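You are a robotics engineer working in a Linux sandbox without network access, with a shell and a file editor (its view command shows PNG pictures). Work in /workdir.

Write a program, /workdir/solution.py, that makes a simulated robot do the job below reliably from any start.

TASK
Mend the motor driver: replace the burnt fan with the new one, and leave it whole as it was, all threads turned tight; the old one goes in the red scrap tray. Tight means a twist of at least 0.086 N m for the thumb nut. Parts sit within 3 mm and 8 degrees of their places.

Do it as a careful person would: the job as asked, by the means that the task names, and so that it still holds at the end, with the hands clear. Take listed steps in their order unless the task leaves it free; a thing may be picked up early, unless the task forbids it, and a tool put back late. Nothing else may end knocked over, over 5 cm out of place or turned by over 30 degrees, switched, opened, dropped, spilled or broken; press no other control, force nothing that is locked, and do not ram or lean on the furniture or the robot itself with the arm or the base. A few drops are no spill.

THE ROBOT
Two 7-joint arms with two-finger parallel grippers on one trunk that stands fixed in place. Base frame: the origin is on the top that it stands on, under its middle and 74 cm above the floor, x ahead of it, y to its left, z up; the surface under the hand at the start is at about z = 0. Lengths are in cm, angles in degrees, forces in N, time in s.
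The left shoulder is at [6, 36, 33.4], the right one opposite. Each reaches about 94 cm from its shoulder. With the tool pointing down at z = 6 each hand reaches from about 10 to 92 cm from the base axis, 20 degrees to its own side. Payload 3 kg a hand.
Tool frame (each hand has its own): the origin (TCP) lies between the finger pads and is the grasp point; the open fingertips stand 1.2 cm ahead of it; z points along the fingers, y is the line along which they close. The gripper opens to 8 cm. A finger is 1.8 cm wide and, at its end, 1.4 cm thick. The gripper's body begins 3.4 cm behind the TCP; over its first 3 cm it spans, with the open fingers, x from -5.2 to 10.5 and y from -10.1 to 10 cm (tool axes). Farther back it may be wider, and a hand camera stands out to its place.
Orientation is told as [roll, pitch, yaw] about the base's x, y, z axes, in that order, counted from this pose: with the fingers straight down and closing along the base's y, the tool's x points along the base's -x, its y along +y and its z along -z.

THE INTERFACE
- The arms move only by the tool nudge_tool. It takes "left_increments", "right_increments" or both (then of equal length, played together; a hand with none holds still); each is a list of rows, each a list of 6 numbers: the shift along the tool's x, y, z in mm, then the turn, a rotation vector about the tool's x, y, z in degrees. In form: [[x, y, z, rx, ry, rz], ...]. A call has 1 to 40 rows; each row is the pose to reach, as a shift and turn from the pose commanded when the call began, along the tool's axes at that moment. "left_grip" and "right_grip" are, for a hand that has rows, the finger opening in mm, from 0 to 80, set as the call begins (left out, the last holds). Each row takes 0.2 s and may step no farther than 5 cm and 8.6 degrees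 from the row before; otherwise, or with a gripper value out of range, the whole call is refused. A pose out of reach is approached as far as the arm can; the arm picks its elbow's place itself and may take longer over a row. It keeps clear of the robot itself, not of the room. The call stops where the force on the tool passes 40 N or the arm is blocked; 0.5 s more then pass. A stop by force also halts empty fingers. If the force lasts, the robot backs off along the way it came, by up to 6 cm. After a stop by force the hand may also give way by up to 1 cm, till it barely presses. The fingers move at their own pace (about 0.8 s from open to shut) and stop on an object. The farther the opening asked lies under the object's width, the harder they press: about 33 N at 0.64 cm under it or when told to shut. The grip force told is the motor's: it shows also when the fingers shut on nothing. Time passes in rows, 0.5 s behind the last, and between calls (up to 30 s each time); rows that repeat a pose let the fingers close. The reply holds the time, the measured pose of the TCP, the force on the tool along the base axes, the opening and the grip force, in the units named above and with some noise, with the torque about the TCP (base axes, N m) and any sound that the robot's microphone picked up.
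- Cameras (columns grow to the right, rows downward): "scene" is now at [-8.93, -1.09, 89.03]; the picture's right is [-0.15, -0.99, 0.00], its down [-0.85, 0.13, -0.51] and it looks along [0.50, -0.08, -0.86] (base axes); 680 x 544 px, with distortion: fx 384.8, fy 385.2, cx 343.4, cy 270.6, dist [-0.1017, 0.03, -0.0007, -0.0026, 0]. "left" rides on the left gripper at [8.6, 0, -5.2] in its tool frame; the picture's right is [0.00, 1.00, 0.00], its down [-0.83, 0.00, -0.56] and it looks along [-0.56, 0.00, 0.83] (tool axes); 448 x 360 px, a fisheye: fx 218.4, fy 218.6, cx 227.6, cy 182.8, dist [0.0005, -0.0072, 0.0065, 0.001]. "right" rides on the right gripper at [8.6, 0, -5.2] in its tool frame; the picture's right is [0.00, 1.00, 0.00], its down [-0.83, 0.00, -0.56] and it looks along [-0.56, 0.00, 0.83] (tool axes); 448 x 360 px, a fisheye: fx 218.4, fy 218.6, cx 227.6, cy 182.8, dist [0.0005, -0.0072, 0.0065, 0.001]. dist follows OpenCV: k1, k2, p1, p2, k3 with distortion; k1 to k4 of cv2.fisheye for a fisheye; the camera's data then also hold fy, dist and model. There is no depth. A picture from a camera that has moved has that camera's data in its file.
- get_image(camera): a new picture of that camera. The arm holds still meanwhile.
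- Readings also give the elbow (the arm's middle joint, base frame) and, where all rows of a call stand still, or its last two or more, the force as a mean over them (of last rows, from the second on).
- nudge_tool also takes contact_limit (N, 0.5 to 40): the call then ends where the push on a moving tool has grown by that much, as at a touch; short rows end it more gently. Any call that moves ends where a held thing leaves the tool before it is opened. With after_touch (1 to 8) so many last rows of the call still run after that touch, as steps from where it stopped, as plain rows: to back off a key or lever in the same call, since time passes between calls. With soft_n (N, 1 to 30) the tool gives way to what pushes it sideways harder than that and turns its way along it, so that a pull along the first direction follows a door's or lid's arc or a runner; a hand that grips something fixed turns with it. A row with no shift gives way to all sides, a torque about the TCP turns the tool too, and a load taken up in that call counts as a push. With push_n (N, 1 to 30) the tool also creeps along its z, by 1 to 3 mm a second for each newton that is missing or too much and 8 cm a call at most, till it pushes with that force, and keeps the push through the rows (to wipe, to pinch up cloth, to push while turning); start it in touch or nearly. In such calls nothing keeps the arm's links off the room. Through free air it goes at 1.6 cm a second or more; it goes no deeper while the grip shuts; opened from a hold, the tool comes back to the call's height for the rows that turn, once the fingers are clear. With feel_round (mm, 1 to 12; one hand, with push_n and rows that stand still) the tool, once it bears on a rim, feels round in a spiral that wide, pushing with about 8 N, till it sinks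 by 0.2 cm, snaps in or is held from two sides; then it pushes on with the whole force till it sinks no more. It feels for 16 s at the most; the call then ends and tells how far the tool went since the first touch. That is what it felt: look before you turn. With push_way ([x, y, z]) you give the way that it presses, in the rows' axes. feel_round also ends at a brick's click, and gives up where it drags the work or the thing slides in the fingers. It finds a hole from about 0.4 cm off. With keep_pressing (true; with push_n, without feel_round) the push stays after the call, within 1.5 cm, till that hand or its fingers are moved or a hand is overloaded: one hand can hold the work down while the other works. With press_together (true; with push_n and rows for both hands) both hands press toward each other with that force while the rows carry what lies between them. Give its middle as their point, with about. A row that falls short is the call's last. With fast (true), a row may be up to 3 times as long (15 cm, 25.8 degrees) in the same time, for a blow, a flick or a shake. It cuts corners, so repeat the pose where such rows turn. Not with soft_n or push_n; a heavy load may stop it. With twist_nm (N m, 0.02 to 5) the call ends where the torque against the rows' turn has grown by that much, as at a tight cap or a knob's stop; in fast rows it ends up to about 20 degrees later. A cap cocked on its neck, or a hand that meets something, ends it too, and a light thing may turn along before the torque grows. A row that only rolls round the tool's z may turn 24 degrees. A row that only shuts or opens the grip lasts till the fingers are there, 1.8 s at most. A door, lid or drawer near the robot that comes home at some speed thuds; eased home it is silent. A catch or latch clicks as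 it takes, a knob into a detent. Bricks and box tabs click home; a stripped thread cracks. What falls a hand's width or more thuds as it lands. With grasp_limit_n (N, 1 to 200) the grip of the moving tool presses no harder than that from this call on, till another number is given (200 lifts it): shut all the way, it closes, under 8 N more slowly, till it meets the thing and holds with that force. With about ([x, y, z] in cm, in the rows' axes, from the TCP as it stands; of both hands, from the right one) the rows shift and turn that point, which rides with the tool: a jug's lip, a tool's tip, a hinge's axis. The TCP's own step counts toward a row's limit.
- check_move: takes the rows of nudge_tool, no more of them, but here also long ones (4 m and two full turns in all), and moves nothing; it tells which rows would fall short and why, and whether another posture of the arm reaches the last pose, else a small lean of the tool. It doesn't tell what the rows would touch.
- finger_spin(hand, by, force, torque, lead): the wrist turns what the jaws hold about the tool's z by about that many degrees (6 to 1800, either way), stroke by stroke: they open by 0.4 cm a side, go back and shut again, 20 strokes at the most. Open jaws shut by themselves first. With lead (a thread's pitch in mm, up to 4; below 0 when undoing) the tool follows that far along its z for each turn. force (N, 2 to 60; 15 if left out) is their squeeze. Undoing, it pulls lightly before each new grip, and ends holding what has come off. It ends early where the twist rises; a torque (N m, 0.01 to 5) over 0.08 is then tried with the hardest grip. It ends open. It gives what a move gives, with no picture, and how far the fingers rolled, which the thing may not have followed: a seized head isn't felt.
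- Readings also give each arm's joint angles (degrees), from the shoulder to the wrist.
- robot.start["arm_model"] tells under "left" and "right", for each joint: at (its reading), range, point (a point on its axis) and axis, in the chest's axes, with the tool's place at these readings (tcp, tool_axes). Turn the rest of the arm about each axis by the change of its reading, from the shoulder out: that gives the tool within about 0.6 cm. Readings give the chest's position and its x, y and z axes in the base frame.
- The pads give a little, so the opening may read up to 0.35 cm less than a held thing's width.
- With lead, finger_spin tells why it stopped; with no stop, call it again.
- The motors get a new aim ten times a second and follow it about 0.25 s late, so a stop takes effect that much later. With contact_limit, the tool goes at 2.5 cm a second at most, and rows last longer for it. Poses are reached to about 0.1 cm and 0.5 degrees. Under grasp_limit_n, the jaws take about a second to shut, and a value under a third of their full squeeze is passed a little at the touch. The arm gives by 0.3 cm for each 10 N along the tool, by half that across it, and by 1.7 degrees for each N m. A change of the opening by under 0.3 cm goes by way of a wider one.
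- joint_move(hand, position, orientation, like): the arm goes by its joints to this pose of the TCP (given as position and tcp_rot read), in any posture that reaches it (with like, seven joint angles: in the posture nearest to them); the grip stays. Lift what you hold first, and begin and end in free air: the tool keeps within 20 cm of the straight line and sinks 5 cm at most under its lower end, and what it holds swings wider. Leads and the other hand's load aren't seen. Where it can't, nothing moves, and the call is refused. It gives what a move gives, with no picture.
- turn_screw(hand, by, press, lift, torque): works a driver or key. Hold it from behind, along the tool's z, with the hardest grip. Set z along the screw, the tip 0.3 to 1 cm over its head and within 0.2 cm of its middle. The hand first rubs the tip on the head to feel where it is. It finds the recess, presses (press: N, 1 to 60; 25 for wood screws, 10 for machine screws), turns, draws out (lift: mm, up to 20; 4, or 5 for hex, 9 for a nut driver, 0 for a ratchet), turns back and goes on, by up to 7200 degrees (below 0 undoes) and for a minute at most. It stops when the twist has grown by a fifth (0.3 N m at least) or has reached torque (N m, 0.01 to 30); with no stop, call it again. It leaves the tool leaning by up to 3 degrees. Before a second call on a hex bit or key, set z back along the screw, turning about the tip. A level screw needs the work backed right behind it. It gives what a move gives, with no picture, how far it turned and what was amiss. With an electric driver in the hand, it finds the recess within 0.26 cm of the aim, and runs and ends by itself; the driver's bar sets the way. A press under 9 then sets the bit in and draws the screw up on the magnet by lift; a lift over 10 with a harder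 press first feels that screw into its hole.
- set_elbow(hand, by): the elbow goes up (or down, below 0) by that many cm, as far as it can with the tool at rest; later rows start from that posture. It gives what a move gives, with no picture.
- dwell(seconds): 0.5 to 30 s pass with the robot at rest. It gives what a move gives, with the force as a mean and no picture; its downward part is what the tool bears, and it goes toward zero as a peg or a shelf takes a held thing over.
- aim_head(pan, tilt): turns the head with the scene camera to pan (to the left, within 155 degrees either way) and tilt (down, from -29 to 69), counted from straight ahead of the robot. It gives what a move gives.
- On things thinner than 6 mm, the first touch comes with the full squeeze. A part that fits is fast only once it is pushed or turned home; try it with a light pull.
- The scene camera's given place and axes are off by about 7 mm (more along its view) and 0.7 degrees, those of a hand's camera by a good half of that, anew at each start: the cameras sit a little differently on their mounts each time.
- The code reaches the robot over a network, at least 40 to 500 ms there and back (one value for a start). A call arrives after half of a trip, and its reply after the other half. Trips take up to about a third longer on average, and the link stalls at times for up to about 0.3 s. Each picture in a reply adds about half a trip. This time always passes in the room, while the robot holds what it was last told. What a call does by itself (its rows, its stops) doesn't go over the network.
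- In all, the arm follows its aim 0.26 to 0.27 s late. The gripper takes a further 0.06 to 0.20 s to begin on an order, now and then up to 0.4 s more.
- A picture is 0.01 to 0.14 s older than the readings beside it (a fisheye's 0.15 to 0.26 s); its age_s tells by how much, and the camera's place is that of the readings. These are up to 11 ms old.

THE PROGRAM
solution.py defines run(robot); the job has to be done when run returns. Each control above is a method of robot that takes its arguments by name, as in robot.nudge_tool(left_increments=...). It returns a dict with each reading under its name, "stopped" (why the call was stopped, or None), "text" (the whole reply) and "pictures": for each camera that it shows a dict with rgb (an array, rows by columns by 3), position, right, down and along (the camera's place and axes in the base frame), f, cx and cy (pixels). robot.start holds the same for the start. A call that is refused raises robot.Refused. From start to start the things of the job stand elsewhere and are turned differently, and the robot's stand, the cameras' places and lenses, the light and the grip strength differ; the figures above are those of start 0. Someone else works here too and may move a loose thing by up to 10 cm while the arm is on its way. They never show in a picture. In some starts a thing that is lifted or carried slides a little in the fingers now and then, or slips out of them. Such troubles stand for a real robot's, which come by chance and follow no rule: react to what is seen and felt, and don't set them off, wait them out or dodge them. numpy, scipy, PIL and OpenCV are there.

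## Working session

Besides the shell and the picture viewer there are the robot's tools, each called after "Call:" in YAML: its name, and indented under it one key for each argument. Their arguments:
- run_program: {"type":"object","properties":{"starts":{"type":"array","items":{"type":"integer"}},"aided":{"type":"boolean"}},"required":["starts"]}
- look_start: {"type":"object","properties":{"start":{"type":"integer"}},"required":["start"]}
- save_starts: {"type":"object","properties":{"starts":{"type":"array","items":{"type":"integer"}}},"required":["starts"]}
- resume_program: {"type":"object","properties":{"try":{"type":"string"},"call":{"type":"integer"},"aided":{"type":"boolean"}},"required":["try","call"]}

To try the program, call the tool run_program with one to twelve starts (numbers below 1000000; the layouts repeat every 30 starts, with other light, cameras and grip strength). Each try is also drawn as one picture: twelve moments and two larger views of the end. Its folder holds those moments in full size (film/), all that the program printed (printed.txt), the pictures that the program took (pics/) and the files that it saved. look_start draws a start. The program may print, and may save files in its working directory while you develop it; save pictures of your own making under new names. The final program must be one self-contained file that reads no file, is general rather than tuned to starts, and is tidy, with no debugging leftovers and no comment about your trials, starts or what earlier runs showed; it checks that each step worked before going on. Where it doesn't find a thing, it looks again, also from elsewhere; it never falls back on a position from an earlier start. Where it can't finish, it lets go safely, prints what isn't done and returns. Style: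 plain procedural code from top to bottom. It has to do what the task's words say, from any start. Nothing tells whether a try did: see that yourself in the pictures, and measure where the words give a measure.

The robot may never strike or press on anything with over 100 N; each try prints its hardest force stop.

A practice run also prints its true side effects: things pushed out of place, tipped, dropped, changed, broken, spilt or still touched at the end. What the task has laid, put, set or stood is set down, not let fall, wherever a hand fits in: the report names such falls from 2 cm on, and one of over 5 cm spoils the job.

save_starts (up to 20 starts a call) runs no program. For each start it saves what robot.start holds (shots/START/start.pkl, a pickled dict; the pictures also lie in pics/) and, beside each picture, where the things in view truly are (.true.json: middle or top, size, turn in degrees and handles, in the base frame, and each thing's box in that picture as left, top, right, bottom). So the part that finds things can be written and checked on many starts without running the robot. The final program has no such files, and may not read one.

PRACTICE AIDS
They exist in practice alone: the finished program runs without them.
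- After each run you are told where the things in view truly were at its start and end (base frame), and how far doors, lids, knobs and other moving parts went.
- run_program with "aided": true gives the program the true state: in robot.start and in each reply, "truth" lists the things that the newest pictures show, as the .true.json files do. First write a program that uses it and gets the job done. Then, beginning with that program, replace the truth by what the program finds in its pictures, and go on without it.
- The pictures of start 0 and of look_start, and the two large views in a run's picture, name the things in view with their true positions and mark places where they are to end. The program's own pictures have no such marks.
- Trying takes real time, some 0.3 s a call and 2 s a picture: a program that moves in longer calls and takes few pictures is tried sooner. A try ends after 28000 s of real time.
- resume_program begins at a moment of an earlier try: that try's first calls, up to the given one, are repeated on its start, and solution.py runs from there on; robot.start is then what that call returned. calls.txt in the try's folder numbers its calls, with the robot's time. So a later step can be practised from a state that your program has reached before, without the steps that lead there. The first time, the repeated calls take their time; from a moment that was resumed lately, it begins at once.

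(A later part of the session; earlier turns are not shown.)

```bash
cd /workdir && cat src/2_vision.py
```

```text
# ---------------------------------------------------------------- finding shapes in pictures

def given_place(pic):
    place = np.eye(4)
    place[:3, :3] = Rotation.from_matrix(np.c_[pic["right"], pic["down"], pic["along"]]).as_matrix()
    place[:3, 3] = pic["position"]
    return place


def prepared(pic, place):
    """The picture with the camera's pose, and with its colours relative to the table's grey."""
    rgb = pic["rgb"].astype(np.float32)
    high, low = rgb.max(2), rgb.min(2)
    image = rgb / np.median(rgb[(high > 45) & (low > 0.65 * high)], axis=0)
    if pic["model"] == "fisheye":
        rows, columns = np.indices(high.shape)
        image[np.hypot(columns - pic["cx"], rows - pic["cy"]) > 0.48 * high.shape[1]] = np.nan
    return dict(pic, image=image, place=place)


def pixels(pic, points):
    """Pixel positions of points that are given in the camera's frame."""
    x, y, z = np.moveaxis(points, -1, 0)
    k = pic["dist"]
    if pic["model"] == "fisheye":
        r = np.hypot(x, y) + 1e-9
        a = np.arctan2(r, z)
        s = a * (1 + a**2 * (k[0] + a**2 * (k[1] + a**2 * (k[2] + a**2 * k[3])))) / r
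        u, v = x * s, y * s
    else:
        a, b = x / np.maximum(z, 1.0), y / np.maximum(z, 1.0)
        r = a * a + b * b
        s = 1 + r * (k[0] + r * (k[1] + r * k[4]))
        u = a * s + 2 * k[2] * a * b + k[3] * (r + 2 * a * a)
        v = b * s + 2 * k[3] * a * b + k[2] * (r + 2 * b * b)
    return np.stack([pic["f"] * u + pic["cx"], pic["fy"] * v + pic["cy"]], -1)


def colours_at(pic, uv):
    return cv2.remap(pic["image"], uv.astype(np.float32), None, cv2.INTER_LINEAR, borderValue=(np.nan,) * 3)


def colours(pic, points, pose=np.eye(4)):
    """Colours at a two-dimensional array of points that are given in the frame of pose."""
    return colours_at(pic, pixels(pic, apply(inv(pic["place"]) @ pose, points)))


def outline(shape, eye):
    """The shape's points as they are seen from eye, which is given in the shape's frame."""
    normal, depth, inset, up = shape[:, 3:6], shape[:, 9:10], shape[:, 10:], np.array([0, 0, 1])
    wall_shows = ((eye[..., None, :] - shape[:, :3]) * (normal * depth - up * inset)).sum(-1, keepdims=True) > 0
    return shape[:, :3] - wall_shows * (up * depth + normal * inset)


def scores(pic, shape, poses, gap):
    """How well the shape's edges show at each pose, up to 1."""
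    turns, spots = poses[:, :3, :3], poses[:, None, :3, 3]
    points = outline(shape, ((pic["place"][:3, 3] - spots) @ turns)[:, 0])
    inner, outer = (colours(pic, (points + side * shape[:, 3:6]) @ turns.transpose(0, 2, 1) + spots)
                    for side in (-gap, gap))
    return np.nan_to_num(((inner - outer) * shape[:, 6:9]).sum(2)).clip(-0.5, 1).mean(1)


def pixel_size(pic, point):
    return norm(point - pic["place"][:3, 3]) / pic["f"]


def score(pic, shape, pose):
    return scores(pic, shape, pose[None], 1.6 * pixel_size(pic, pose[:3, 3]))[0]


def best_pose(pic, shape, spots, turns, gap):
    """The best of all poses that join one of the spots with one of the turns."""
    sparse = shape[np.linspace(0, len(shape) - 1, 23).astype(int)]
    kept = []
    for turn, start in itertools.product(turns, range(0, len(spots), 8000)):
        poses = np.tile(turn, (len(spots[start:start + 8000]), 1, 1))
        poses[:, :3, 3] += spots[start:start + 8000]
        kept.append(poses[np.argsort(-scores(pic, sparse, poses, gap))[:40]])
    kept = np.concatenate(kept)
    return kept[scores(pic, shape, kept, gap).argmax()]


def edges_near(pic, shape, seen, reach):
    """Edges within reach pixels of the shape's points; seen is the shape's pose in the camera's frame."""
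    points = outline(shape, inv(seen)[:3, 3])
    uv = pixels(pic, apply(seen, points))
    along = pixels(pic, apply(seen, points + 0.01 * np.cross([0, 0, 1], shape[:, 3:6]))) - uv
    out = np.c_[-along[:, 1], along[:, 0]] / norm(along, axis=1)[:, None]
    out *= np.sign(((pixels(pic, apply(seen, points + 0.01 * shape[:, 3:6])) - uv) * out).sum(1))[:, None]
    offsets = steps(reach + 1, 0.5)
    profile = (colours_at(pic, uv[:, None] + out[:, None] * offsets[:, None]) * shape[:, None, 6:9]).sum(2)
    fall = np.nan_to_num(profile[:, :-3] - profile[:, 3:])
    peak = (fall * (1 - 0.3 * np.abs(offsets[:-3] + 0.75) / reach)).argmax(1).clip(1, fall.shape[1] - 2)
    before, top, after = (fall[np.arange(len(shape)), peak + i] for i in (-1, 0, 1))
    bend = np.minimum(before - 2 * top + after, -1e-6)
    good = (top > 0.2) & (np.abs(before - after) < -2 * bend)
    uv = uv + out * (offsets[peak] + 0.75 + 0.25 * (before - after) / bend)[:, None]
    return points[good], uv[good], out[good], np.minimum(top[good] / 0.7, 1)


def solved(pics, edges, seen_at, x, spread, tolerance):
    """Robust least squares for the parameters x, which are expected to lie within spread of zero."""
    def misses(x):
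        return np.concatenate([((uv - pixels(pic, apply(seen_at(x, pic), points))) * out).sum(1)
                               for pic, (points, uv, out, _) in zip(pics, edges)])

    strength = np.concatenate([found[3] for found in edges])
    prior = np.diag(1 / np.maximum(spread, 1e-4) ** 2)
    for _ in range(4):
        miss = misses(x)
        slope = np.array([(misses(x + change) - miss) / 1e-3 for change in 1e-3 * np.eye(len(x))])
        weighted = slope * strength**2 / (1 + (miss / tolerance) ** 2)
        x = x - np.linalg.solve(weighted @ slope.T + prior, weighted @ miss + prior @ x)
    return x


FLAT = (1, 1, 0, 10, 0, 0)


def fitted(pic, shape, pose, spread=FLAT, reaches=(5, 3, 2, 1.5)):
    """Refine a pose by the shape's edges; spread is the freedom in x, y, z, yaw, pitch and roll."""
    def seen_at(x, pic):
        return inv(pic["place"]) @ pose @ frame(*x)

    x = np.zeros(6)
    for reach in reaches:
        x = solved([pic], [edges_near(pic, shape, seen_at(x, pic), reach)], seen_at, x, spread, reach / 3.5)
    return pose @ frame(*x)


def found(pic, shape, spots, yaws, step):
    """Search for an upright shape; gives its pose and its score."""
    size = pixel_size(pic, spots.mean(0))
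    pose = best_pose(pic, shape, spots, [frame(yaw=yaw) for yaw in yaws], max(step, 1.6 * size))
    pose = fitted(pic, shape, pose, reaches=(float(np.clip(round(1.5 * step / size), 2, 6)), 2, 1.5))
    return pose, score(pic, shape, pose)


def around(pose, half, step):
    return lattice(steps(half, step), steps(half, step), [0]) + pose[:3, 3]


def with_plug(pic, pose):
    """The fan's pose, turned in quarter turns so that its plug points along -x."""
    plug = lattice([-3.15, -2.95], [-0.4, 0, 0.4], [1.6])
    patches = np.array([plug, plug + [0, 1.7, 0], plug - [0, 1.7, 0]])
    options = [pose @ frame(yaw=yaw) for yaw in (0, 90, 180, 270)]
    lights = np.nan_to_num([(colours(pic, patches, option) @ LIGHT).mean(1) for option in options])
    return options[np.argmax(lights[:, 0] - lights[:, 1:].mean(1))]


def lid_print(pic, driver):
    """The lettering on the driver's lid, seen from straight above at 20 pixels per cm."""
    xs, ys = np.arange(-5.5, 3.9, 0.05), np.arange(3.3, 9.75, 0.05)
    red = np.nan_to_num(colours(pic, lattice(xs, ys, [LID]).reshape(len(xs), len(ys), 3), driver)[..., 0])
    return red - cv2.GaussianBlur(red, (0, 0), 10)


def aligned_by_lid(pic, driver):
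    """Refine the driver's pose by laying its lettering on the reference view; None if they don't match."""
    try:
        likeness, warp = cv2.findTransformECC(calibrated["left"], lid_print(pic, driver),
                                              np.eye(2, 3, dtype=np.float32), cv2.MOTION_EUCLIDEAN)
    except cv2.error:
        return None
    if likeness < 0.75:
        return None
    shift = frame(0.05 * warp[1, 2], 0.05 * warp[0, 2], 0, np.degrees(np.arctan2(warp[0, 1], warp[0, 0])))
    return driver @ frame(-5.5, 3.3) @ shift @ frame(5.5, -3.3)
```

```bash
cd /workdir && cat src/3_room.py
```

```text
# ---------------------------------------------------------------- room for the hands

def block(pose, low, high, rounding=0.0):
    low, high = np.array(low, float), np.array(high, float)
    return inv(pose @ frame(*(low + high) / 2)), (high - low) / 2, rounding


def blocks_of(name, pose):
    if name == "driver":
        return [block(pose, (-6.4, -5, 0), (4.2, 10, LID)), block(pose, (-3.5, -2.5, 0), (2.5, 2.5, 5))]
    if name == "leaflet":
        return [block(pose @ frame(pitch=27.2), (0, -21, 0), (0.5, 21, 29.8), 0.5),
                block(pose, (11, -21, 0), (19.5, 21, 22), 0.5)]
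    if name in TRAYS:
        x, y, z = TRAYS[name]
        return ([block(pose, (side * x - 0.25 * (1 + side), -y, 0), (side * x + 0.25 * (1 - side), y, z))
                 for side in (-1, 1)] +
                [block(pose, (-x, side * y - 0.25 * (1 + side), 0), (x, side * y + 0.25 * (1 - side), z))
                 for side in (-1, 1)])
    if name in STUDS:
        return [block(pose, (-0.3, -0.3, 0.7), (0.3, 0.3, 0.7), 0.7)]
    body = [block(pose, (-2.5, -2.5, 0), (2.5, 2.5, HEIGHT[name]))]
    return body + [block(pose, (-3.3, -0.8, 0), (-2.5, 0.8, 1.6))] * (name in FANS)


def neck():
    return block(frame(pitch=-10), (0, 0, 0), (0, 0, 90), 4.8)


def obstacles(*left_out):
    """Blocks round the robot's neck and shoulders, the things on the table and the stack."""
    blocks = [neck()]
    for arm in readings["arm_model"].values():
        foot = frame(*arm["point"][0])
        blocks += [block(foot, (0, 0, 0), (0, 0, 34), 7.3), block(foot, (-16, -9.3, 0), (2.5, 9.3, 3))]
    for name, pose in places.items():
        if name not in left_out:
            blocks += blocks_of(name, pose)
    if "driver" in places and "stack" not in left_out:
        blocks.append(block(places["driver"], (-2.5, -2.5, 0), (2.5, 2.5, max(stack_top(), STUD_TIP))))
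    return blocks


def distances(points, blocks):
    """Each point's distance from the nearest block; negative inside one."""
    nearest = np.full(points.shape[:-1], np.inf)
    for into, half, rounding in blocks:
        beyond = np.abs(apply(into, points)) - half
        nearest = np.minimum(nearest, norm(beyond.clip(0), axis=-1) + beyond.max(-1).clip(None, 0) - rounding)
    return nearest


def hand_points(opening):
    x, side, out, z = lattice([-0.9, 0, 0.9], [-1, 1], [0, 0.33, 0.66, 1], [-1.2, -0.6, 0, 0.8, 1.7, 2.6]).T
    fingers = np.c_[x, side * (opening / 2 + out * (1.4 + 0.24 * (z + 1.2))), z]
    body = lattice(steps(3.2, 1.6), steps(10.1, 1.2625), [3.4, 6.5, 10])
    camera = lattice([-10.5, -8.5, -6.5, -4.5, 5.2], [-2.2, 0, 2.2], [3.4, 6.5, 10])
    wrist = np.vstack([circle(0, 0, z, 5.3, 10, LIGHT)[:, :3] for z in (12, 16, 20, 24, 28)])
    return np.vstack([fingers, body, camera, wrist])


def part_points(name):
    if name in STUDS:
        return np.r_[circle(0, 0, 0, 0.5, 8, LIGHT), circle(0, 0, 0.5, 1, 8, LIGHT), circle(0, 0, 1.4, 1, 8, LIGHT)][:, :3]
    body = lattice(steps(2.5, 0.5), steps(2.5, 0.5), [0, HEIGHT[name]])
    return np.r_[body, lattice([-3.3], [-0.8, 0.8], [0, 1.6])] if name in FANS else body


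def floor_under(points):
    """Height of what lies under each point: the table, a tray's floor or the driver's lid."""
    floor = np.zeros(points.shape[:-1])
    for name, (x, y, _) in TRAYS.items():
        if name in places:
            floor[(np.abs(apply(inv(places[name]), points))[..., :2] < [x, y]).all(-1)] = TRAY_FLOOR
    on_driver = apply(inv(places["driver"] @ frame(-0.8, 2.5)), points)
    floor[(np.abs(on_driver)[..., :2] < [5, 7.5]).all(-1)] = LID
    return floor


# ---------------------------------------------------------------- moving the arms

HOVER = 13.0
PARKED = {"left": frame(10, 78, 48, 90), "right": frame(42, -26, 54)}


def other(hand):
    return "right" if hand == "left" else "left"


def arm_at(hand, angles):
    """For each row of joint angles: the hand's pose, and the places and the axes of the joints."""
    arm = readings["arm_model"][hand]
    turn, spot, joints, axes = np.tile(np.eye(3), (len(angles), 1, 1)), np.array(readings["chest position"]), [], []
    for axis, point, angle in zip(arm["axis"], arm["point"], (angles - arm["at"]).T):
        joints.append(spot + turn @ point)
        axes.append(turn @ axis)
        turn = turn @ Rotation.from_rotvec(np.outer(angle, axis), degrees=True).as_matrix()
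        spot = joints[-1] - turn @ point
    poses = np.tile(np.eye(4), (len(angles), 1, 1))
    poses[:, :3, :3], poses[:, :3, 3] = turn @ np.array(arm["tool_axes"]).T * [-1, 1, -1], spot + turn @ arm["tcp"]
    return poses, np.stack(joints, 1), np.stack(axes, 1)


def forearm_room(joints):
    """For each posture, the room between the forearm and the leaflet, the neck or the table."""
    middles = joints[:, 5:6] + np.linspace(0, 1, 7)[:, None] * (joints[:, 3:4] - joints[:, 5:6])
    blocks = blocks_of("leaflet", places["leaflet"]) if "leaflet" in places else []
    rooms = distances(middles, blocks) - 7.5, distances(middles, [neck()]) - 6, middles[..., 2] - 12
    return np.min(rooms, axis=(0, 2))


def posture(hand, pose):
    """Joint angles that reach the pose with the elbow as upright as may be; None where there are none."""
    arm = readings["arm_model"][hand]
    low, high = np.array(arm["range"]).T + np.outer([1, -1], [5, 5, 5, 1.5, 5, 5, 5])
    x, y = pose[:2, 3] - arm["point"][0][:2]
    bearing, side = np.degrees(np.arctan2(y, x)), arm["axis"][0][2]
    angles = np.array([[side * bearing - elbow / 2, 20, elbow, 130, 0, 50, side * (bearing - yaw_of(pose))]
                       for elbow in (0, -25, 25, -50, 50)])
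    for _ in range(14):
        poses, joints, axes = arm_at(hand, angles)
        turns = Rotation.from_matrix(pose[:3, :3] @ poses[:, :3, :3].transpose(0, 2, 1)).as_rotvec()
        misses = np.c_[pose[:3, 3] - poses[:, :3, 3], 30 * turns]
        slopes = np.concatenate([np.cross(axes, poses[:, None, :3, 3] - joints), 30 * axes], 2)
        slopes[:, 2] = 0
        change = slopes @ np.linalg.solve(slopes.transpose(0, 2, 1) @ slopes + 0.5 * np.eye(6), misses[..., None])
        angles = wrapped(angles + np.degrees(change[..., 0]).clip(-25, 25) - (low + high) / 2) + (low + high) / 2
    good = (norm(misses, axis=1) < 0.1) & ((low < angles) & (angles < high)).all(1) & (forearm_room(joints) > 1.5)
    return angles[good][0] if good.any() else None


def noted(reply):
    readings.update(reply)
    return reply


def hand_pose(hand):
    return frame(*readings[hand + "_position"], *readings[hand + "_tcp_rot"][::-1])


def gap(hand):
    return readings[hand + "_finger_gap"]


def nudge(robot, hand, rows, **options):
    reply = noted(robot.nudge_tool(**{hand + "_increments": np.array(rows, float).tolist()}, **options))
    check_hold(robot)
    return reply


def set_grip(robot, hand, opening):
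    nudge(robot, hand, np.zeros((2, 6)), **{hand + "_grip": 10.0 * opening})


def rows_to(hand, goal, step):
    change = inv(hand_pose(hand)) @ goal
    shift, turn = change[:3, 3] * [-1, 1, -1], Rotation.from_matrix(change[:3, :3]).as_rotvec(degrees=True) * [-1, 1, -1]
    count = int(np.clip(np.ceil(max(norm(shift) / step, norm(turn) / 6)), 1, 40))
    return np.outer(np.arange(1, count + 1) / count, np.r_[10 * shift, turn])


def glide(robot, hand, goal, step=0.5, touch=6.0):
    """Move a short way in a straight line; tells whether the hand got there without a touch."""
    return not nudge(robot, hand, rows_to(hand, goal, step), contact_limit=touch)["stopped"]


def rise(robot, hand, z):
    if z > hand_pose(hand)[2, 3] + 0.2:
        nudge(robot, hand, rows_to(hand, at_height(hand_pose(hand), z), 2.0))


def swing(robot, hand, goal, angles):
    """Go to goal by the joints; tells whether the robot took the order."""
    orientation = Rotation.from_matrix(goal[:3, :3]).as_euler("xyz", degrees=True)
    try:
        noted(robot.joint_move(hand=hand, position=goal[:3, 3].tolist(), orientation=orientation.tolist(),
                               like=[float(angle) for angle in angles]))
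    except robot.Refused:
        return False
    check_hold(robot)
    if norm(hand_pose(hand)[:3, 3] - goal[:3, 3]) > 1:
        raise Setback(f"the {hand} arm was stopped on its way")
    return True


def check_hold(robot):
    """Notice a part that has left the fingers, and note where that was."""
    if held and gap(held["hand"]) < WIDTH[held["name"]] - 0.6:
        name, hand = held["name"], held["hand"]
        leads[name] = hand_pose(hand) @ held["pose"]
        held.clear()
        set_grip(robot, hand, WIDTH[name] + 0.6)
        raise Setback(f"the {name} has slipped out of the fingers")


def sweeps_clear(hand, begin, end):
    """Whether hand, load and forearm keep off everything while the joints turn from begin to end."""
    points = hand_points(gap(hand))
    if held and held["hand"] == hand:
        points = np.r_[points, apply(held["pose"], part_points(held["name"]))]
    blocks = obstacles() + [block(hand_pose(other(hand)), (-10, -9, 0), (5, 9, 32), 3)]
    count = 3 + int(np.abs(end - begin).max() / 3)
    poses, joints, _ = arm_at(hand, np.linspace(begin, end, count))
    swept = np.array([apply(passed, points) for passed in poses])
    room = np.minimum(np.minimum(distances(swept, blocks), swept[..., 2]).min(1), forearm_room(joints))
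    return room[-1] > 0 and room.min() > min(1.5, room[0] - 0.2, room[-1] - 0.2)


def waypoints(hand, goal):
    """Pairs of pose and posture: the goal, poses above both ends, and poses over the middle of the table."""
    ends = (goal, hand_pose(hand))
    poses = [goal] + [at_height(end, z) for end in ends for z in (15, 19, 25, 34) if z > end[2, 3] + 1]
    poses += [frame(x, y, z, yaw_of(end)) for x, y, z in lattice([24, 34], [-16, 0, 16], [16, 34]) for end in ends]
    for pose in poses:
        angles = posture(hand, pose)
        if angles is not None:
            yield pose, angles


def route(hand, goal, refused):
    """The quickest clear way to goal as pairs of pose and posture, without the refused legs; None if there is none."""
    begin, end = np.array(readings[hand + "_joint angles"]), posture(hand, goal)

    def is_open(a, b):
        return not any(np.allclose([a, b], leg, atol=1.5) for leg in refused) and sweeps_clear(hand, a, b)

    def effort(a, b):
        return 30 + norm(a - b)

    if end is None:
        return None
    if is_open(begin, end):
        return [(goal, end)]
    stops = [*waypoints(hand, goal), (None, begin)]
    queue, reached = [(0, 0, [-1])], set()
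    while queue:
        _, spent, way = heapq.heappop(queue)
        here = stops[way[-1]][1]
        if way[-1] in reached or (len(way) > 1 and not is_open(stops[way[-2]][1], here)):
            continue
        if way[-1] == 0:
            return [stops[index] for index in way[1:]]
        reached.add(way[-1])
        for index, (_, angles) in enumerate(stops[:-1]):
            total = spent + effort(here, angles)
            heapq.heappush(queue, (total + effort(angles, end) * (index > 0), total, way + [index]))
    return None


def travel(robot, hand, goal):
    """Bring the hand to goal by the joints, along a way that is clear."""
    refused = []
    for _ in range(8):
        way = route(hand, goal, refused)
        if way is None:
            break
        for pose, angles in way:
            if not swing(robot, hand, pose, angles):
                refused.append([readings[hand + "_joint angles"], angles])
                break
        else:
            return
    raise NoWay(f"the {hand} hand has no clear way")


def settle(robot, hand, goal):
    """Repeat a short move until the hand stands over goal to within a third of a millimetre."""
    for attempt in range(8):
        swing(robot, hand, raised(goal, 0.15 * (attempt % 2)), readings[hand + "_joint angles"])
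        if apart(hand_pose(hand), goal) < 0.03 + 0.003 * attempt:
            return


def park(robot, hand):
    if norm(hand_pose(hand)[:3, 3] - PARKED[hand][:3, 3]) > 2:
        rise(robot, hand, HOVER)
        travel(robot, hand, PARKED[hand])
```

```bash
cd /workdir && cat src/4_look.py
```

```text
# ---------------------------------------------------------------- looking for things

OVERVIEW = frame(4.6, 3, HOVER)
TABLE = (np.array([2, -50]), np.array([62, 52]))


def picture(robot, camera):
    noted(robot.dwell(seconds=0.5))
    check_hold(robot)
    pic = robot.get_image(camera=camera)["pictures"][camera]
    return prepared(pic, (given_place(pic) if camera == "scene" else hand_pose(camera)) @ cameras[camera])


def table_spots(step):
    return lattice(*(np.arange(low, high, step) for low, high in zip(*TABLE)), [0])


def has_colours(pic, name, pose):
    """Whether the middle and the rim of the top face have the colours of this part."""
    top = HEIGHT[name]
    middle = circle(0, 0, top, 0.6 if name in STUDS else 0.8, 16, LIGHT)[:, :3]
    rim = np.tile(np.r_[lattice([-2.3, 2.3], [-1.45, 1.45], [top]), lattice([-1.45, 1.45], [-2.3, 2.3], [top])], (2, 1))
    middle, rim = np.median(np.nan_to_num(colours(pic, np.array([middle, rim]), pose)), axis=1)
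    if name == "new fan":
        return middle[2] > 0.75 and rim @ LIGHT < 0.7 * (middle @ LIGHT)
    if name == "burnt fan":
        return middle @ YELLOW > 0.1 and middle[2] < 0.75 and rim @ YELLOW < 0.3
    if name == "filter":
        return rim[2] > 0.7 and middle[0] < 0.8 * rim[0]
    return (rim if name == "guard" else middle) @ YELLOW > 0.3


def in_sight(pic, name, spots):
    """The spots, set on what lies under them, where the part would have room and would show."""
    spots = np.c_[spots[:, :2], floor_under(spots)]
    blocks = obstacles(name, *TRAYS)
    tops = spots + [0, 0, HEIGHT[name]]
    eye = pic["place"][:3, 3]
    rays = (eye - tops) / norm(eye - tops, axis=1)[:, None]
    middle = np.array([pic["cx"], pic["cy"]])
    good = (rays @ pic["place"][:3, 2] < -0.5) & (distances(tops, blocks) > 0.6)
    good &= (np.abs(pixels(pic, apply(inv(pic["place"]), tops)) - middle) < 0.95 * middle).all(1)
    for reach in (1.5, 3, 5, 7, 9, 12, 15, 18, 22, 26):
        good[good] = (distances(tops[good] + reach * rays[good], blocks) > 0) | (norm(eye - tops[good], axis=1) < reach)
    return spots[good]


def spotted(pic, name, spots, step):
    """The pose of a part that stands upright at one of the spots, or None."""
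    spots = in_sight(pic, name, spots)
    if len(spots) == 0:
        return None
    pose, value = found(pic, shape_in(pic, name), spots, [0] if name in STUDS else range(-45, 45, 10), step)
    if value < 0.5 or not has_colours(pic, name, pose):
        return None
    if name in FANS:
        return with_plug(pic, pose)
    return like(pose, places.get(name, places["driver"]))


def like(pose, model):
    """The square part's pose, turned in quarter turns to lie most like model."""
    return min((pose @ frame(yaw=yaw) for yaw in (0, 90, 180, 270)), key=lambda option: turn_between(option, model))


def recognised(pic, name):
    """Bring a part's place up to date from a close picture; tells whether it was seen."""
    for half, step in ((1.5, 0.15), (13, 0.25)):
        pose = spotted(pic, name, around(places[name], half, step), step)
        if pose is not None:
            places[name] = pose
            return True
    return False


def tray_seen(pic, name):
    """Bring a tray's place up to date from a close picture; tells whether it was seen."""
    pose, value = found(pic, SHAPES[name], around(places[name], 1, 0.25), yaw_of(places[name]) + steps(3, 3), 0.25)
    if value > 0.3:
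        places[name] = pose
    return value > 0.3


def survey(pic, names):
    """Find the large things in a picture of the scene camera; gives those that don't show."""
    guard = rectangle(0, 0, 8.8, 2.5, 2.5, 12, YELLOW / 0.4, (0.9, 0))
    searches = {"driver": (range(-24, 25, 8), 0.6), "leaflet": (range(-40, 41, 5), 1.0),
                "scrap tray": (range(-90, 90, 10), 1.0), "spares tray": (range(-45, 45, 10), 1.0)}
    missing = []
    for name in names:
        yaws, step = searches[name]
        shape = np.r_[SHAPES[name], guard] if name == "driver" else SHAPES[name]
        spots = table_spots(step)
        if name == "spares tray":
            spots = spots[distances(spots, obstacles(name, *SEAT)) > 4]
        pose, value = found(pic, shape, spots, yaws, step)
        if value > 0.45:
            places[name] = pose
        else:
            missing.append(name)
    return missing


def scene_pictures(robot):
    """Pictures of the scene camera from several sides, with the arms out of the way."""
    pan, tilt = readings["head pan, tilt"]
    park(robot, "right")
    park(robot, "left")
    yield picture(robot, "scene")
    for turn in (-25, 25, 0):
        noted(robot.aim_head(pan=pan + turn, tilt=tilt))
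        yield picture(robot, "scene")


def survey_again(robot, names):
    for pic in scene_pictures(robot):
        names = survey(pic, names)
        if not names:
            return
    raise Setback("the " + " and the ".join(names) + " can't be found")


def lookouts(robot):
    """Pictures that cover the table: from the head, and then from the left hand."""
    yield from scene_pictures(robot)
    for x, y, yaw in ((42, 24, 0), (40, 0, 0), (32, -24, 0), (28, -22, -150), (28, 0, -180), (36, 26, -180)):
        try:
            travel(robot, "left", frame(x, y, 30, yaw))
        except NoWay:
            continue
        yield picture(robot, "left")


def search(robot, name):
    """Look all over the table for a part that is not where it was expected."""
    for pic in lookouts(robot):
        pose = spotted(pic, name, table_spots(0.35), 0.35)
        if pose is not None:
            places[name] = pose
            return
    raise Setback(f"the {name} can't be found")


def calibrate(robot, hand):
    """Look at the driver from several sides, and fit both its place and the camera's true seat."""
    side = -1 if hand == "left" else 1
    shape = stack_shape() if len(mounted) == 5 else SHAPES["driver"]
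    start, pics, edges = places["driver"], [], []
    park(robot, other(hand))
    for yaw, ahead, z in ((0, 4.6, 19), (0, 0, 13), (90, 2, 13), (180, 0, 13), (180, 4.6, 14), (0, 4.6, 14)):
        try:
            travel(robot, hand, start @ frame(yaw=side * yaw) @ frame(ahead, 0, z))
        except NoWay:
            continue
        pic = picture(robot, hand)
        if not pics:
            start = found(pic, SHAPES["driver"], around(start, 11, 0.3), yaw_of(start) + steps(6, 3), 0.3)[0]
        spots = lattice(steps(2, 0.1), steps(2, 0.1), steps(1.4, 0.2)) + start[:3, 3]
        pose = fitted(pic, shape, found(pic, shape, spots, [yaw_of(start)], 0.1)[0], (0.5, 0.5, 0.5, 2, 1, 1), (3, 2))
        if score(pic, shape, pose) > 0.55:
            pics.append(pic)
            edges.append(edges_near(pic, shape, inv(pic["place"]) @ pose, 1.5))
    if len(pics) < 3:
        raise Setback(f"the {hand} camera doesn't see the driver")

    def seen_at(x, pic):
        return inv(pic["place"] @ frame(*x[3:])) @ start @ frame(x[0], x[1], 0, x[2])

    spread = np.array([1, 1, 2, 0.4, 0.4, 0.7, 0.5, 0.5, 0.5])
    x = solved(pics, edges, seen_at, solved(pics, edges, seen_at, np.zeros(9), spread, 5), spread, 0.5)
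    x = solved(pics, [edges_near(pic, shape, seen_at(x, pic), 1.5) for pic in pics], seen_at, x, spread, 0.4)
    cameras[hand] = cameras[hand] @ frame(*x[3:])
    driver = start @ frame(x[0], x[1], 0, x[2])
    travel(robot, hand, driver @ OVERVIEW)
    calibrated[hand] = lid_print(picture(robot, hand), driver)
    return driver


def measure_driver(robot):
    """Bring the driver's place up to date; gives the picture that shows its lid and its stack."""
    park(robot, "right")
    for _ in range(4):
        before = places["driver"]
        travel(robot, "left", before @ OVERVIEW)
        pic = picture(robot, "left")
        pose = aligned_by_lid(pic, before)
        if pose is None:
            pose, value = found(pic, SHAPES["driver"], around(before, 11, 0.3), yaw_of(before) + steps(30, 3), 0.3)
            if value > 0.4:
                places["driver"] = pose
            else:
                survey_again(robot, ["driver"])
            continue
        places["driver"] = pose
        if apart(pose, before) < 0.4:
            return pic
    raise Setback("the driver's place can't be measured")


def is_seated(pic, name):
    """Whether the picture shows this part as the top of the stack, lying flat on its seat."""
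    shape = shape_in(pic, name)
    pose = fitted(pic, shape, seat(name), (0.2, 0.2, 0.3, 3, 3, 3), (3, 2, 1.5))
    off = inv(seat(name)) @ pose
    return (score(pic, shape, pose) > 0.4 and has_colours(pic, name, pose)
            and norm(off[:3, 3]) < 0.28 and turn_between(off, frame()) < 4)


def is_bare(pic, pose):
    """Whether nothing lies on the table where the held part and the fingers beside it are to come down."""
    name, image = held["name"], pic["image"].copy()
    load = apply(inv(pic["place"]) @ hand_pose(held["hand"]) @ held["pose"], part_points(name) * 1.1)
    cv2.fillConvexPoly(image, cv2.convexHull(pixels(pic, load).astype(np.int32)), (np.nan,) * 3)
    xs, ys = steps(WIDTH[name] / 2 + 0.5, 0.25), steps(WIDTH[name] / 2 + 2, 0.25)
    patch = colours(dict(pic, image=image), lattice(xs, ys, [0]).reshape(len(xs), len(ys), 3),
                    pose @ frame(yaw=-yaw_of(held["pose"])))
    jumps = np.abs(patch[2:, 2:] - patch[:-2, 2:]).max(2) + np.abs(patch[2:, 2:] - patch[2:, :-2]).max(2)
    return (jumps > 0.3).mean() < 0.04 and not abs(np.nanmedian(patch @ BLUE)) > 0.25


def set_up(robot):
    """Find the things of the job and calibrate the left hand's camera on the driver."""
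    pictures = robot.start["pictures"]
    cameras.update({hand: inv(hand_pose(hand)) @ given_place(pictures[hand]) for hand in PARKED}, scene=frame())
    first = prepared(pictures["scene"], given_place(pictures["scene"]))
    missing = survey(first, ["driver", "leaflet", "scrap tray", "spares tray"])
    for hand in PARKED:
        rise(robot, hand, 38)
    if set(missing) - {"spares tray"}:
        survey_again(robot, set(missing) - {"spares tray"})
    fan = spotted(first, "new fan", table_spots(0.4), 0.4)
    if fan is not None:
        places["new fan"] = fan
    driver = calibrate(robot, "left")
    error = frame(*(driver[:3, 3] - places["driver"][:3, 3]))
    if apart(error, frame()) < 4:
        cameras["scene"] = inv(first["place"]) @ error @ first["place"]
        places.update({name: error @ pose for name, pose in places.items()})
    places["driver"] = driver
```

```bash
cd /workdir && cat src/5_job.py
```

```text
# ---------------------------------------------------------------- handling the parts

def level_grip(name):
    """The hand's pose on an upright part, with the fingertips just above the part's underside."""
    return frame(z=1.7 if name in FANS else 1.45 if name in STUDS else 1.4)


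def grips(name, pose):
    """Ways to take a part from above: cost, the hand's pose in the part's frame, and the opening to come with."""
    core = HEIGHT[name] - (1.0 if name in FANS else 0.45)
    depths = level_grip(name)[2, 3] - core + np.array([0, 0.3, 0.5, 0.8])
    for yaw, lean in itertools.product(range(0, 360, 15 if name in STUDS else 90), range(-165, 181, 15)):
        if tilt_of(pose @ frame(yaw=yaw, pitch=lean)) > 38:
            continue
        beside_plug = name in FANS and yaw % 180 != 0
        for shift, depth in itertools.product((-2, 2) if beside_plug else (0,), depths[depths < HEIGHT[name] - core + 0.9]):
            grip = frame(z=core, yaw=yaw) @ frame(x=shift, pitch=lean) @ frame(z=depth)
            if distances(apply(grip, hand_points(WIDTH[name] + 0.6)), blocks_of(name, frame())).min() > 0.15:
                cost = abs(lean) / 7.5 + 2 * beside_plug + 1.5 * (depth - depths[0]) + 0.3 * (name not in STUDS and yaw != 0)
                yield cost, grip, WIDTH[name] + 1.2
                yield cost + 0.5, grip, WIDTH[name] + 0.6


def fit_to_mount(name, hand, grip):
    """Whether a part that is held with this grip can go on the studs."""
    return hand == "left" and tilt_of(grip) < 6 and (name in STUDS or reaches(hand, seat(name) @ grip))


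def grip_room(name, pose, grip, opening, blocks):
    """The room that the open hand has round itself at this grip."""
    points = apply(pose @ grip, hand_points(opening))
    return distances(points, blocks).min() if (points[:, 2] - floor_under(points)).min() > 0.1 else -1


def best_grip(name, refused):
    """Hand, grip and opening for a part that lies free; a grip with which it can go on the studs is preferred."""
    pose, blocks, options = places[name], obstacles(name), []
    mountable = [yaw for yaw in (0, 90, 180, 270) if fit_to_mount(name, "left", frame(yaw=yaw) @ level_grip(name))]
    for cost, grip, opening in grips(name, pose):
        room = grip_room(name, pose, grip, opening, blocks)
        if room > 0.1:
            cost += 4 * max(0, 0.8 - room) + abs(yaw_of(pose @ grip)) / 900
            direct = tilt_of(grip) < 6 and (name in STUDS or round(yaw_of(grip)) % 360 in mountable)
            options += [(cost + 6 * (not direct), "left", grip, opening), (cost + 9, "right", grip, opening)]
    unreachable = list(refused)
    for _, hand, grip, opening in sorted(options, key=lambda option: option[0]):
        goal = pose @ grip
        if any(hand == user and turn_between(goal, tried) < 7 and apart(goal, tried) < 2 for user, tried in unreachable):
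            continue
        if reaches(hand, goal) and distances(apply(hover_over(goal), hand_points(opening)), blocks).min() > 0.1:
            return hand, grip, opening
        unreachable.append((hand, goal))
    raise Setback(f"no hand reaches the {name}")


def reaches(hand, goal):
    """Whether the arm reaches this pose, and the one above it, with its elbow in the same place."""
    low = posture(hand, goal)
    high = None if low is None else posture(hand, hover_over(goal))
    return high is not None and abs(high[2] - low[2]) < 30


def hover_over(goal):
    return at_height(goal, max(HOVER, goal[2, 3] + 3.5))


def take_hold(hand, name, pose, grip):
    """Note the part, last seen at pose, as held; the fingers have centred it and turned it square."""
    off = inv(hand_pose(hand)) @ pose @ grip
    inside = frame(off[0, 3], 0, off[2, 3], pitch=pitch_of(off)) @ inv(grip)
    held.update(name=name, hand=hand, pose=inside @ frame(yaw=yaw_of(grip) * (name in STUDS)))
    places.pop(name, None)


def follow_slide(pic):
    """Measure anew how the held part sits between the fingers."""
    tool, shape = hand_pose(held["hand"]), shape_in(pic, held["name"])
    known = tool @ held["pose"]
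    spots = apply(tool, lattice(steps(1.6, 0.1), [0], steps(0.8, 0.1)) + held["pose"][:3, 3])
    turns = [unshifted(tool @ frame(pitch=pitch) @ held["pose"]) for pitch in steps(32, 4)]
    poses = [fitted(pic, shape, start, (0.3, 0.2, 0.2, 1, 3, 3), (3, 2, 1.5))
             for start in (known, best_pose(pic, shape, spots, turns, 0.1))]
    pose = poses[int(score(pic, shape, poses[1]) > score(pic, shape, poses[0]) + 0.03)]
    if turn_between(pose, known) < 2.5:
        pose = fitted(pic, shape, frame(*pose[:3, 3]) @ unshifted(known), (0.2, 0.2, 0.2, 0, 0, 0), (2, 1.5))
    if score(pic, shape, pose) > 0.35:
        held["pose"] = inv(tool) @ pose


def carrying_to(pose):
    """The hand's pose that brings the held part to this pose."""
    return pose @ inv(held["pose"])


def close_on(robot, hand, name, pose, grip):
    set_grip(robot, hand, 0)
    if not -0.35 < gap(hand) - WIDTH[name] < 0.15:
        set_grip(robot, hand, min(gap(hand) + 1.2, 8))
        raise Setback(f"the fingers missed the {name}")
    take_hold(hand, name, pose, grip)


def hover_for_grip(robot, name):
    """Bring a hand over the free part, and make sure from there of the part's place and of the grip."""
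    refused = []
    for _ in range(12):
        if name not in places:
            search(robot, name)
        hand, grip, opening = best_grip(name, refused)
        if hand not in calibrated:
            calibrate(robot, hand)
        park(robot, other(hand))
        goal = places[name] @ grip
        try:
            travel(robot, hand, hover_over(goal))
        except NoWay:
            refused.append((hand, goal))
            continue
        set_grip(robot, hand, opening)
        pic = picture(robot, hand)
        for tray in TRAYS.keys() & places.keys():
            if apart(places[tray], goal) < 16:
                tray_seen(pic, tray)
        if not recognised(pic, name):
            del places[name]
            continue
        choice, grip, opening = best_grip(name, refused)
        goal = places[name] @ grip
        if choice == hand and apart(goal, hand_pose(hand)) < 1.5 and turn_between(goal, hand_pose(hand)) < 8:
            rows = rows_to(hand, goal, 5).tolist()
            if "every row is in reach" in robot.check_move(**{hand + "_increments": rows})["text"]:
                return hand, grip, opening
            refused.append((hand, goal))
    raise Setback(f"no hand gets over the {name}")


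def pick_up(robot, name):
    hand, grip, opening = hover_for_grip(robot, name)
    pose = places[name]
    if abs(gap(hand) - opening) > 0.3:
        set_grip(robot, hand, opening)
    travel(robot, hand, raised(pose @ grip, HEIGHT[name] + 0.8))
    pic = picture(robot, hand)
    close = fitted(pic, shape_in(pic, name), pose)
    if score(pic, shape_in(pic, name), close) < 0.45 or apart(close, pose) > 0.5:
        raise Setback(f"the {name} has been moved")
    places[name] = pose = pose @ frame(*(inv(pose) @ close)[:2, 3]) if name in STUDS else close
    settle(robot, hand, raised(pose @ grip, HEIGHT[name] + 0.3))
    if not glide(robot, hand, pose @ grip, 0.3, 4) and hand_pose(hand)[2, 3] > (pose @ grip)[2, 3] + 0.3:
        raise Setback(f"the fingers met something beside the {name}")
    close_on(robot, hand, name, pose, grip)
    glide(robot, hand, raised(hand_pose(hand), 3), touch=15)


def resting_places(name):
    """Poses at which the held part could be set down, nearest first."""
    here = hand_pose(held["hand"]) @ held["pose"]
    if name == "burnt fan":
        options = lattice(steps(2, 1), steps(2, 1), [TRAY_FLOOR], range(0, 360, 30))
        poses = [places["scrap tray"] @ frame(*option) for option in options]
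        costs = norm(options[:, :2], axis=1) + [turn_between(pose, here) / 100 for pose in poses]
    else:
        spots = lattice(np.arange(8, 60, 2), np.arange(-36, 46, 2), [0])
        spots = spots[(distances(spots + [0, 0, 0.5], obstacles()) > WIDTH[name] / 2 + 2) & (floor_under(spots) == 0)]
        options = [(spot, yaw) for spot in spots for yaw in range(0, 360, 45)]
        poses = [frame(*spot, yaw_of(places["driver"]) + yaw) for spot, yaw in options]
        costs = [apart(pose, places["driver"]) + 0.3 * apart(pose, here) + turn_between(pose, here) / 15
                 + max(0, 22 - pose[0, 3]) + yaw % 90 / 10 for pose, (_, yaw) in zip(poses, options)]
    return [poses[index] for index in np.argsort(costs)]


def resting_place(name, refused):
    """The nearest place where the held part can be set down, and picked up again by the left hand."""
    blocks, poses = obstacles(), resting_places(name)
    uses = [[(held["hand"], inv(held["pose"]))]]
    if name != "burnt fan":
        uses.append([("left", frame(yaw=yaw) @ level_grip(name)) for yaw in (0, 180)])
    for margin, pose in itertools.product((0.6,) if name == "burnt fan" else (1.5, 0.6), poses):
        if any(apart(pose, tried) < reach and turn_between(pose, tried) < turn for tried, reach, turn in refused):
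            continue
        if distances(apply(pose, part_points(name)), blocks).min() < margin:
            continue
        if all(any(is_easy(hand, pose @ grip) and grip_room(name, pose, grip, WIDTH[name] + 1.2, blocks) > margin
                   and reaches(hand, pose @ grip) for hand, grip in ways) for ways in uses):
            return pose
    raise Setback(f"there is no room for the {name}")


def is_easy(hand, goal):
    """Whether the arm is neither folded up nor stretched out at this pose."""
    return 31 < apart(goal @ frame(z=10), frame(*readings["arm_model"][hand]["point"][0])) < 78


def hover_for_rest(robot):
    """Carry the held part over a place that is seen to be free for it."""
    name, hand, refused = held["name"], held["hand"], []
    for _ in range(10):
        pose = resting_place(name, refused)
        try:
            travel(robot, hand, hover_over(carrying_to(pose)))
        except NoWay:
            refused.append((pose, 2.5, 20))
            continue
        pic = picture(robot, hand)
        follow_slide(pic)
        if name == "burnt fan":
            before = places["scrap tray"]
            if not tray_seen(pic, "scrap tray"):
                survey_again(robot, ["scrap tray"])
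            elif apart(before, places["scrap tray"]) < 1.5:
                return places["scrap tray"] @ inv(before) @ pose
        elif is_bare(pic, pose):
            return pose
        else:
            refused.append((pose, WIDTH[name] + 1, 360))
    raise Setback(f"no free place is reached with the {name}")


def let_go(robot):
    name, hand = held["name"], held["hand"]
    held.clear()
    set_grip(robot, hand, WIDTH[name] + 1)
    glide(robot, hand, raised(hand_pose(hand), 3), touch=15)


def put_down(robot):
    """Set the held part down: the burnt fan in the scrap tray, any other on the table."""
    name, hand = held["name"], held["hand"]
    pose = hover_for_rest(robot)
    travel(robot, hand, raised(carrying_to(pose), 3.2 if name == "burnt fan" else 2))
    follow_slide(picture(robot, hand))
    if not glide(robot, hand, raised(carrying_to(pose), 0.5), touch=4):
        raise Setback(f"the {name} met something on its way down")
    glide(robot, hand, raised(carrying_to(pose), -0.6), 0.08, 2.5)
    let_go(robot)
    places[name] = pose
    travel(robot, hand, hover_over(hand_pose(hand)))
    if not recognised(picture(robot, hand), name):
        del places[name]
        raise Setback(f"the {name} doesn't stand where it was put")


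# ---------------------------------------------------------------- the steps of the job

def reach_onto_stack(robot, name, goal):
    """Bring the open fingers round a part that sits on the driver."""
    set_grip(robot, "left", WIDTH[name] + 1.2)
    travel(robot, "left", at_height(goal, HOVER))
    settle(robot, "left", raised(goal, HEIGHT[name] + 0.3))
    if not glide(robot, "left", goal, 0.3, 4):
        raise Setback(f"the fingers met something beside the {name}")


def roll(robot, by, step, **options):
    """Roll the left hand clockwise about its own axis; gives the reason if that ended early."""
    count = int(abs(by) / step) + 1
    return nudge(robot, "left", np.outer(np.arange(1, count + 1) / count, [0, 0, 0, 0, 0, by]), **options)["stopped"]


def spin(robot, way, **options):
    """Turn the nut between the fingers by half turns, clockwise for way 1; gives the reason why that ended."""
    start = hand_pose("left")
    for _ in range(20):
        before = hand_pose("left")
        reason = noted(robot.finger_spin(hand="left", by=180 * way, lead=10 * PITCH * way, **options))["stopped"]
        if reason:
            return reason
        # Half a turn mirrors the hand in the stud's axis, so the stud stands midway between the two places.
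        start[:2, 3] = (before[:2, 3] + hand_pose("left")[:2, 3]) / 2
        start[2, 3] -= way * PITCH / 2
        roll(robot, -180 * way, 23)
        swing(robot, "left", start, readings["left_joint angles"])
    return "it turns without end"


def unscrew(robot, name):
    measure_driver(robot)
    reach_onto_stack(robot, name, seat(name) @ level_grip(name) @ frame(yaw=180))
    reason = spin(robot, -1, force=35)
    if "come off" not in reason:
        raise Setback(f"the {name} doesn't come off: {reason}")
    take_hold("left", name, hand_pose("left") @ inv(level_grip(name)), level_grip(name))


def lift_off(robot, name):
    """Take the top part of the stack in the left hand and draw it off the studs."""
    if name in STUDS:
        unscrew(robot, name)
    else:
        if not is_seated(measure_driver(robot), name):
            raise Setback(f"the {name} is not seen on the driver")
        reach_onto_stack(robot, name, seat(name) @ level_grip(name))
        close_on(robot, "left", name, seat(name), level_grip(name))
    free = glide(robot, "left", carrying_to(at_height(hand_pose("left") @ held["pose"], STUD_TIP + 1.5)), 0.3, 12)
    if not free:
        raise Setback(f"the {name} sticks on the studs")
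    mounted.remove(name)


def take_off(robot, name):
    """Take a part off the driver and set it down."""
    if name in mounted:
        lift_off(robot, name)
    elif not held:
        if name not in places:
            search(robot, name)
        if name != "burnt fan" and places[name][2, 3] < LID / 2:
            return
        pick_up(robot, name)
    put_down(robot)


def press(robot, rows, force, **options):
    """Let the hand creep straight down till it pushes with this force; gives the held part's height."""
    down = hand_pose("left")[2, :3] * [1, -1, 1]
    nudge(robot, "left", np.zeros((rows, 6)), push_n=force, push_way=down.tolist(), **options)
    return (hand_pose("left") @ held["pose"])[2, 3]


def slip_over_studs(robot, name):
    """Lower the held part over the studs: a plate down to its seat, a nut to the start of its thread."""
    follow_slide(measure_driver(robot))
    entry = at_height(seat(name), STUD_TIP + 0.25)
    travel(robot, "left", raised(carrying_to(entry), 1.6))
    follow_slide(picture(robot, "left"))
    if not fit_to_mount(name, "left", inv(held["pose"])):
        raise Setback(f"the {name} has slid too far in the fingers")
    settle(robot, "left", carrying_to(entry))
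    bottom = STUD_TIP - 0.25 if name in STUDS else SEAT[name] + 0.12
    height = press(robot, 6 + int(3.5 * (STUD_TIP - SEAT[name])), 4)
    if height > STUD_TIP - 0.2:
        height = press(robot, 3, 5, feel_round=3)
    for _ in range(2):
        if bottom < height < STUD_TIP - 0.2:
            height = press(robot, 15, 8)
    if height > bottom:
        glide(robot, "left", raised(carrying_to(entry), 1.6), 0.3, 15)
        raise Setback(f"the {name} doesn't go down on the studs")


def tighten(robot, name):
    """Run the nut down its thread, and turn it on slowly till it bears the full twist."""
    reason = spin(robot, 1, force=20, torque=SNUG)
    if "twist" not in reason:
        raise Setback(f"the {name} doesn't turn tight: {reason}")
    roll(robot, wrapped(yaw_of(hand_pose("left")) - yaw_of(places["driver"]) + 90) - 90, 23)
    set_grip(robot, "left", 0)
    reason = roll(robot, 78, 2, twist_nm=TIGHT) or ""
    set_grip(robot, "left", WIDTH[name] + 1.2)
    if "torque grew" not in reason:
        raise Setback(f"the {name} doesn't bear the twist")
    tightened.append(name)


def fetch(robot, name):
    """Get the part into the left hand, in a grip with which it can go on the studs."""
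    for _ in range(4):
        if not held:
            pick_up(robot, name)
        if fit_to_mount(name, held["hand"], inv(held["pose"])):
            return
        put_down(robot)
    raise Setback(f"the {name} can't be gripped the right way")


def put_on(robot, name):
    """Fetch a part and fix it in its place on the driver."""
    if name not in mounted:
        fetch(robot, name)
        slip_over_studs(robot, name)
        mounted.append(name)
        if name in STUDS:
            held.clear()
        else:
            let_go(robot)
    elif name in STUDS:
        measure_driver(robot)
        reach_onto_stack(robot, name, raised(seat(name) @ level_grip(name), 0.2))
    if name in STUDS:
        tighten(robot, name)
        glide(robot, "left", at_height(hand_pose("left"), HOVER), touch=15)
    elif not is_seated(measure_driver(robot), name):
        raise Setback(f"the {name} doesn't sit right")


JOB = ([(take_off, name) for name in ("near nut", "far nut", "guard", "filter", "burnt fan")]
       + [(put_on, name) for name in ("new fan", "filter", "guard", "far nut", "near nut")])


def back_off(robot):
    """Lift the hands out of the work; only a part that is free stays in the fingers."""
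    if held and held["name"] in mounted:
        held.clear()
    for hand in PARKED:
        if hand_pose(hand)[2, 3] < HOVER - 0.3:
            if held.get("hand") != hand and readings[hand + "_finger_force"] > 3 and gap(hand) > 0.5:
                set_grip(robot, hand, min(gap(hand) + 1.2, 8))
            glide(robot, hand, at_height(hand_pose(hand), HOVER), touch=15)


def run(robot):
    noted(robot.start)
    mounted[:] = ["burnt fan", "filter", "guard", *STUDS]
    set_up(robot)
    for step, name in JOB:
        for _ in range(4):
            try:
                step(robot, name)
                break
            except Setback as setback:
                print(f"Trying again: {setback}.")
                back_off(robot)
        else:
            print("Not done:", step.__name__, name)
            return
    park(robot, "left")
    print("The driver is mended.")
```

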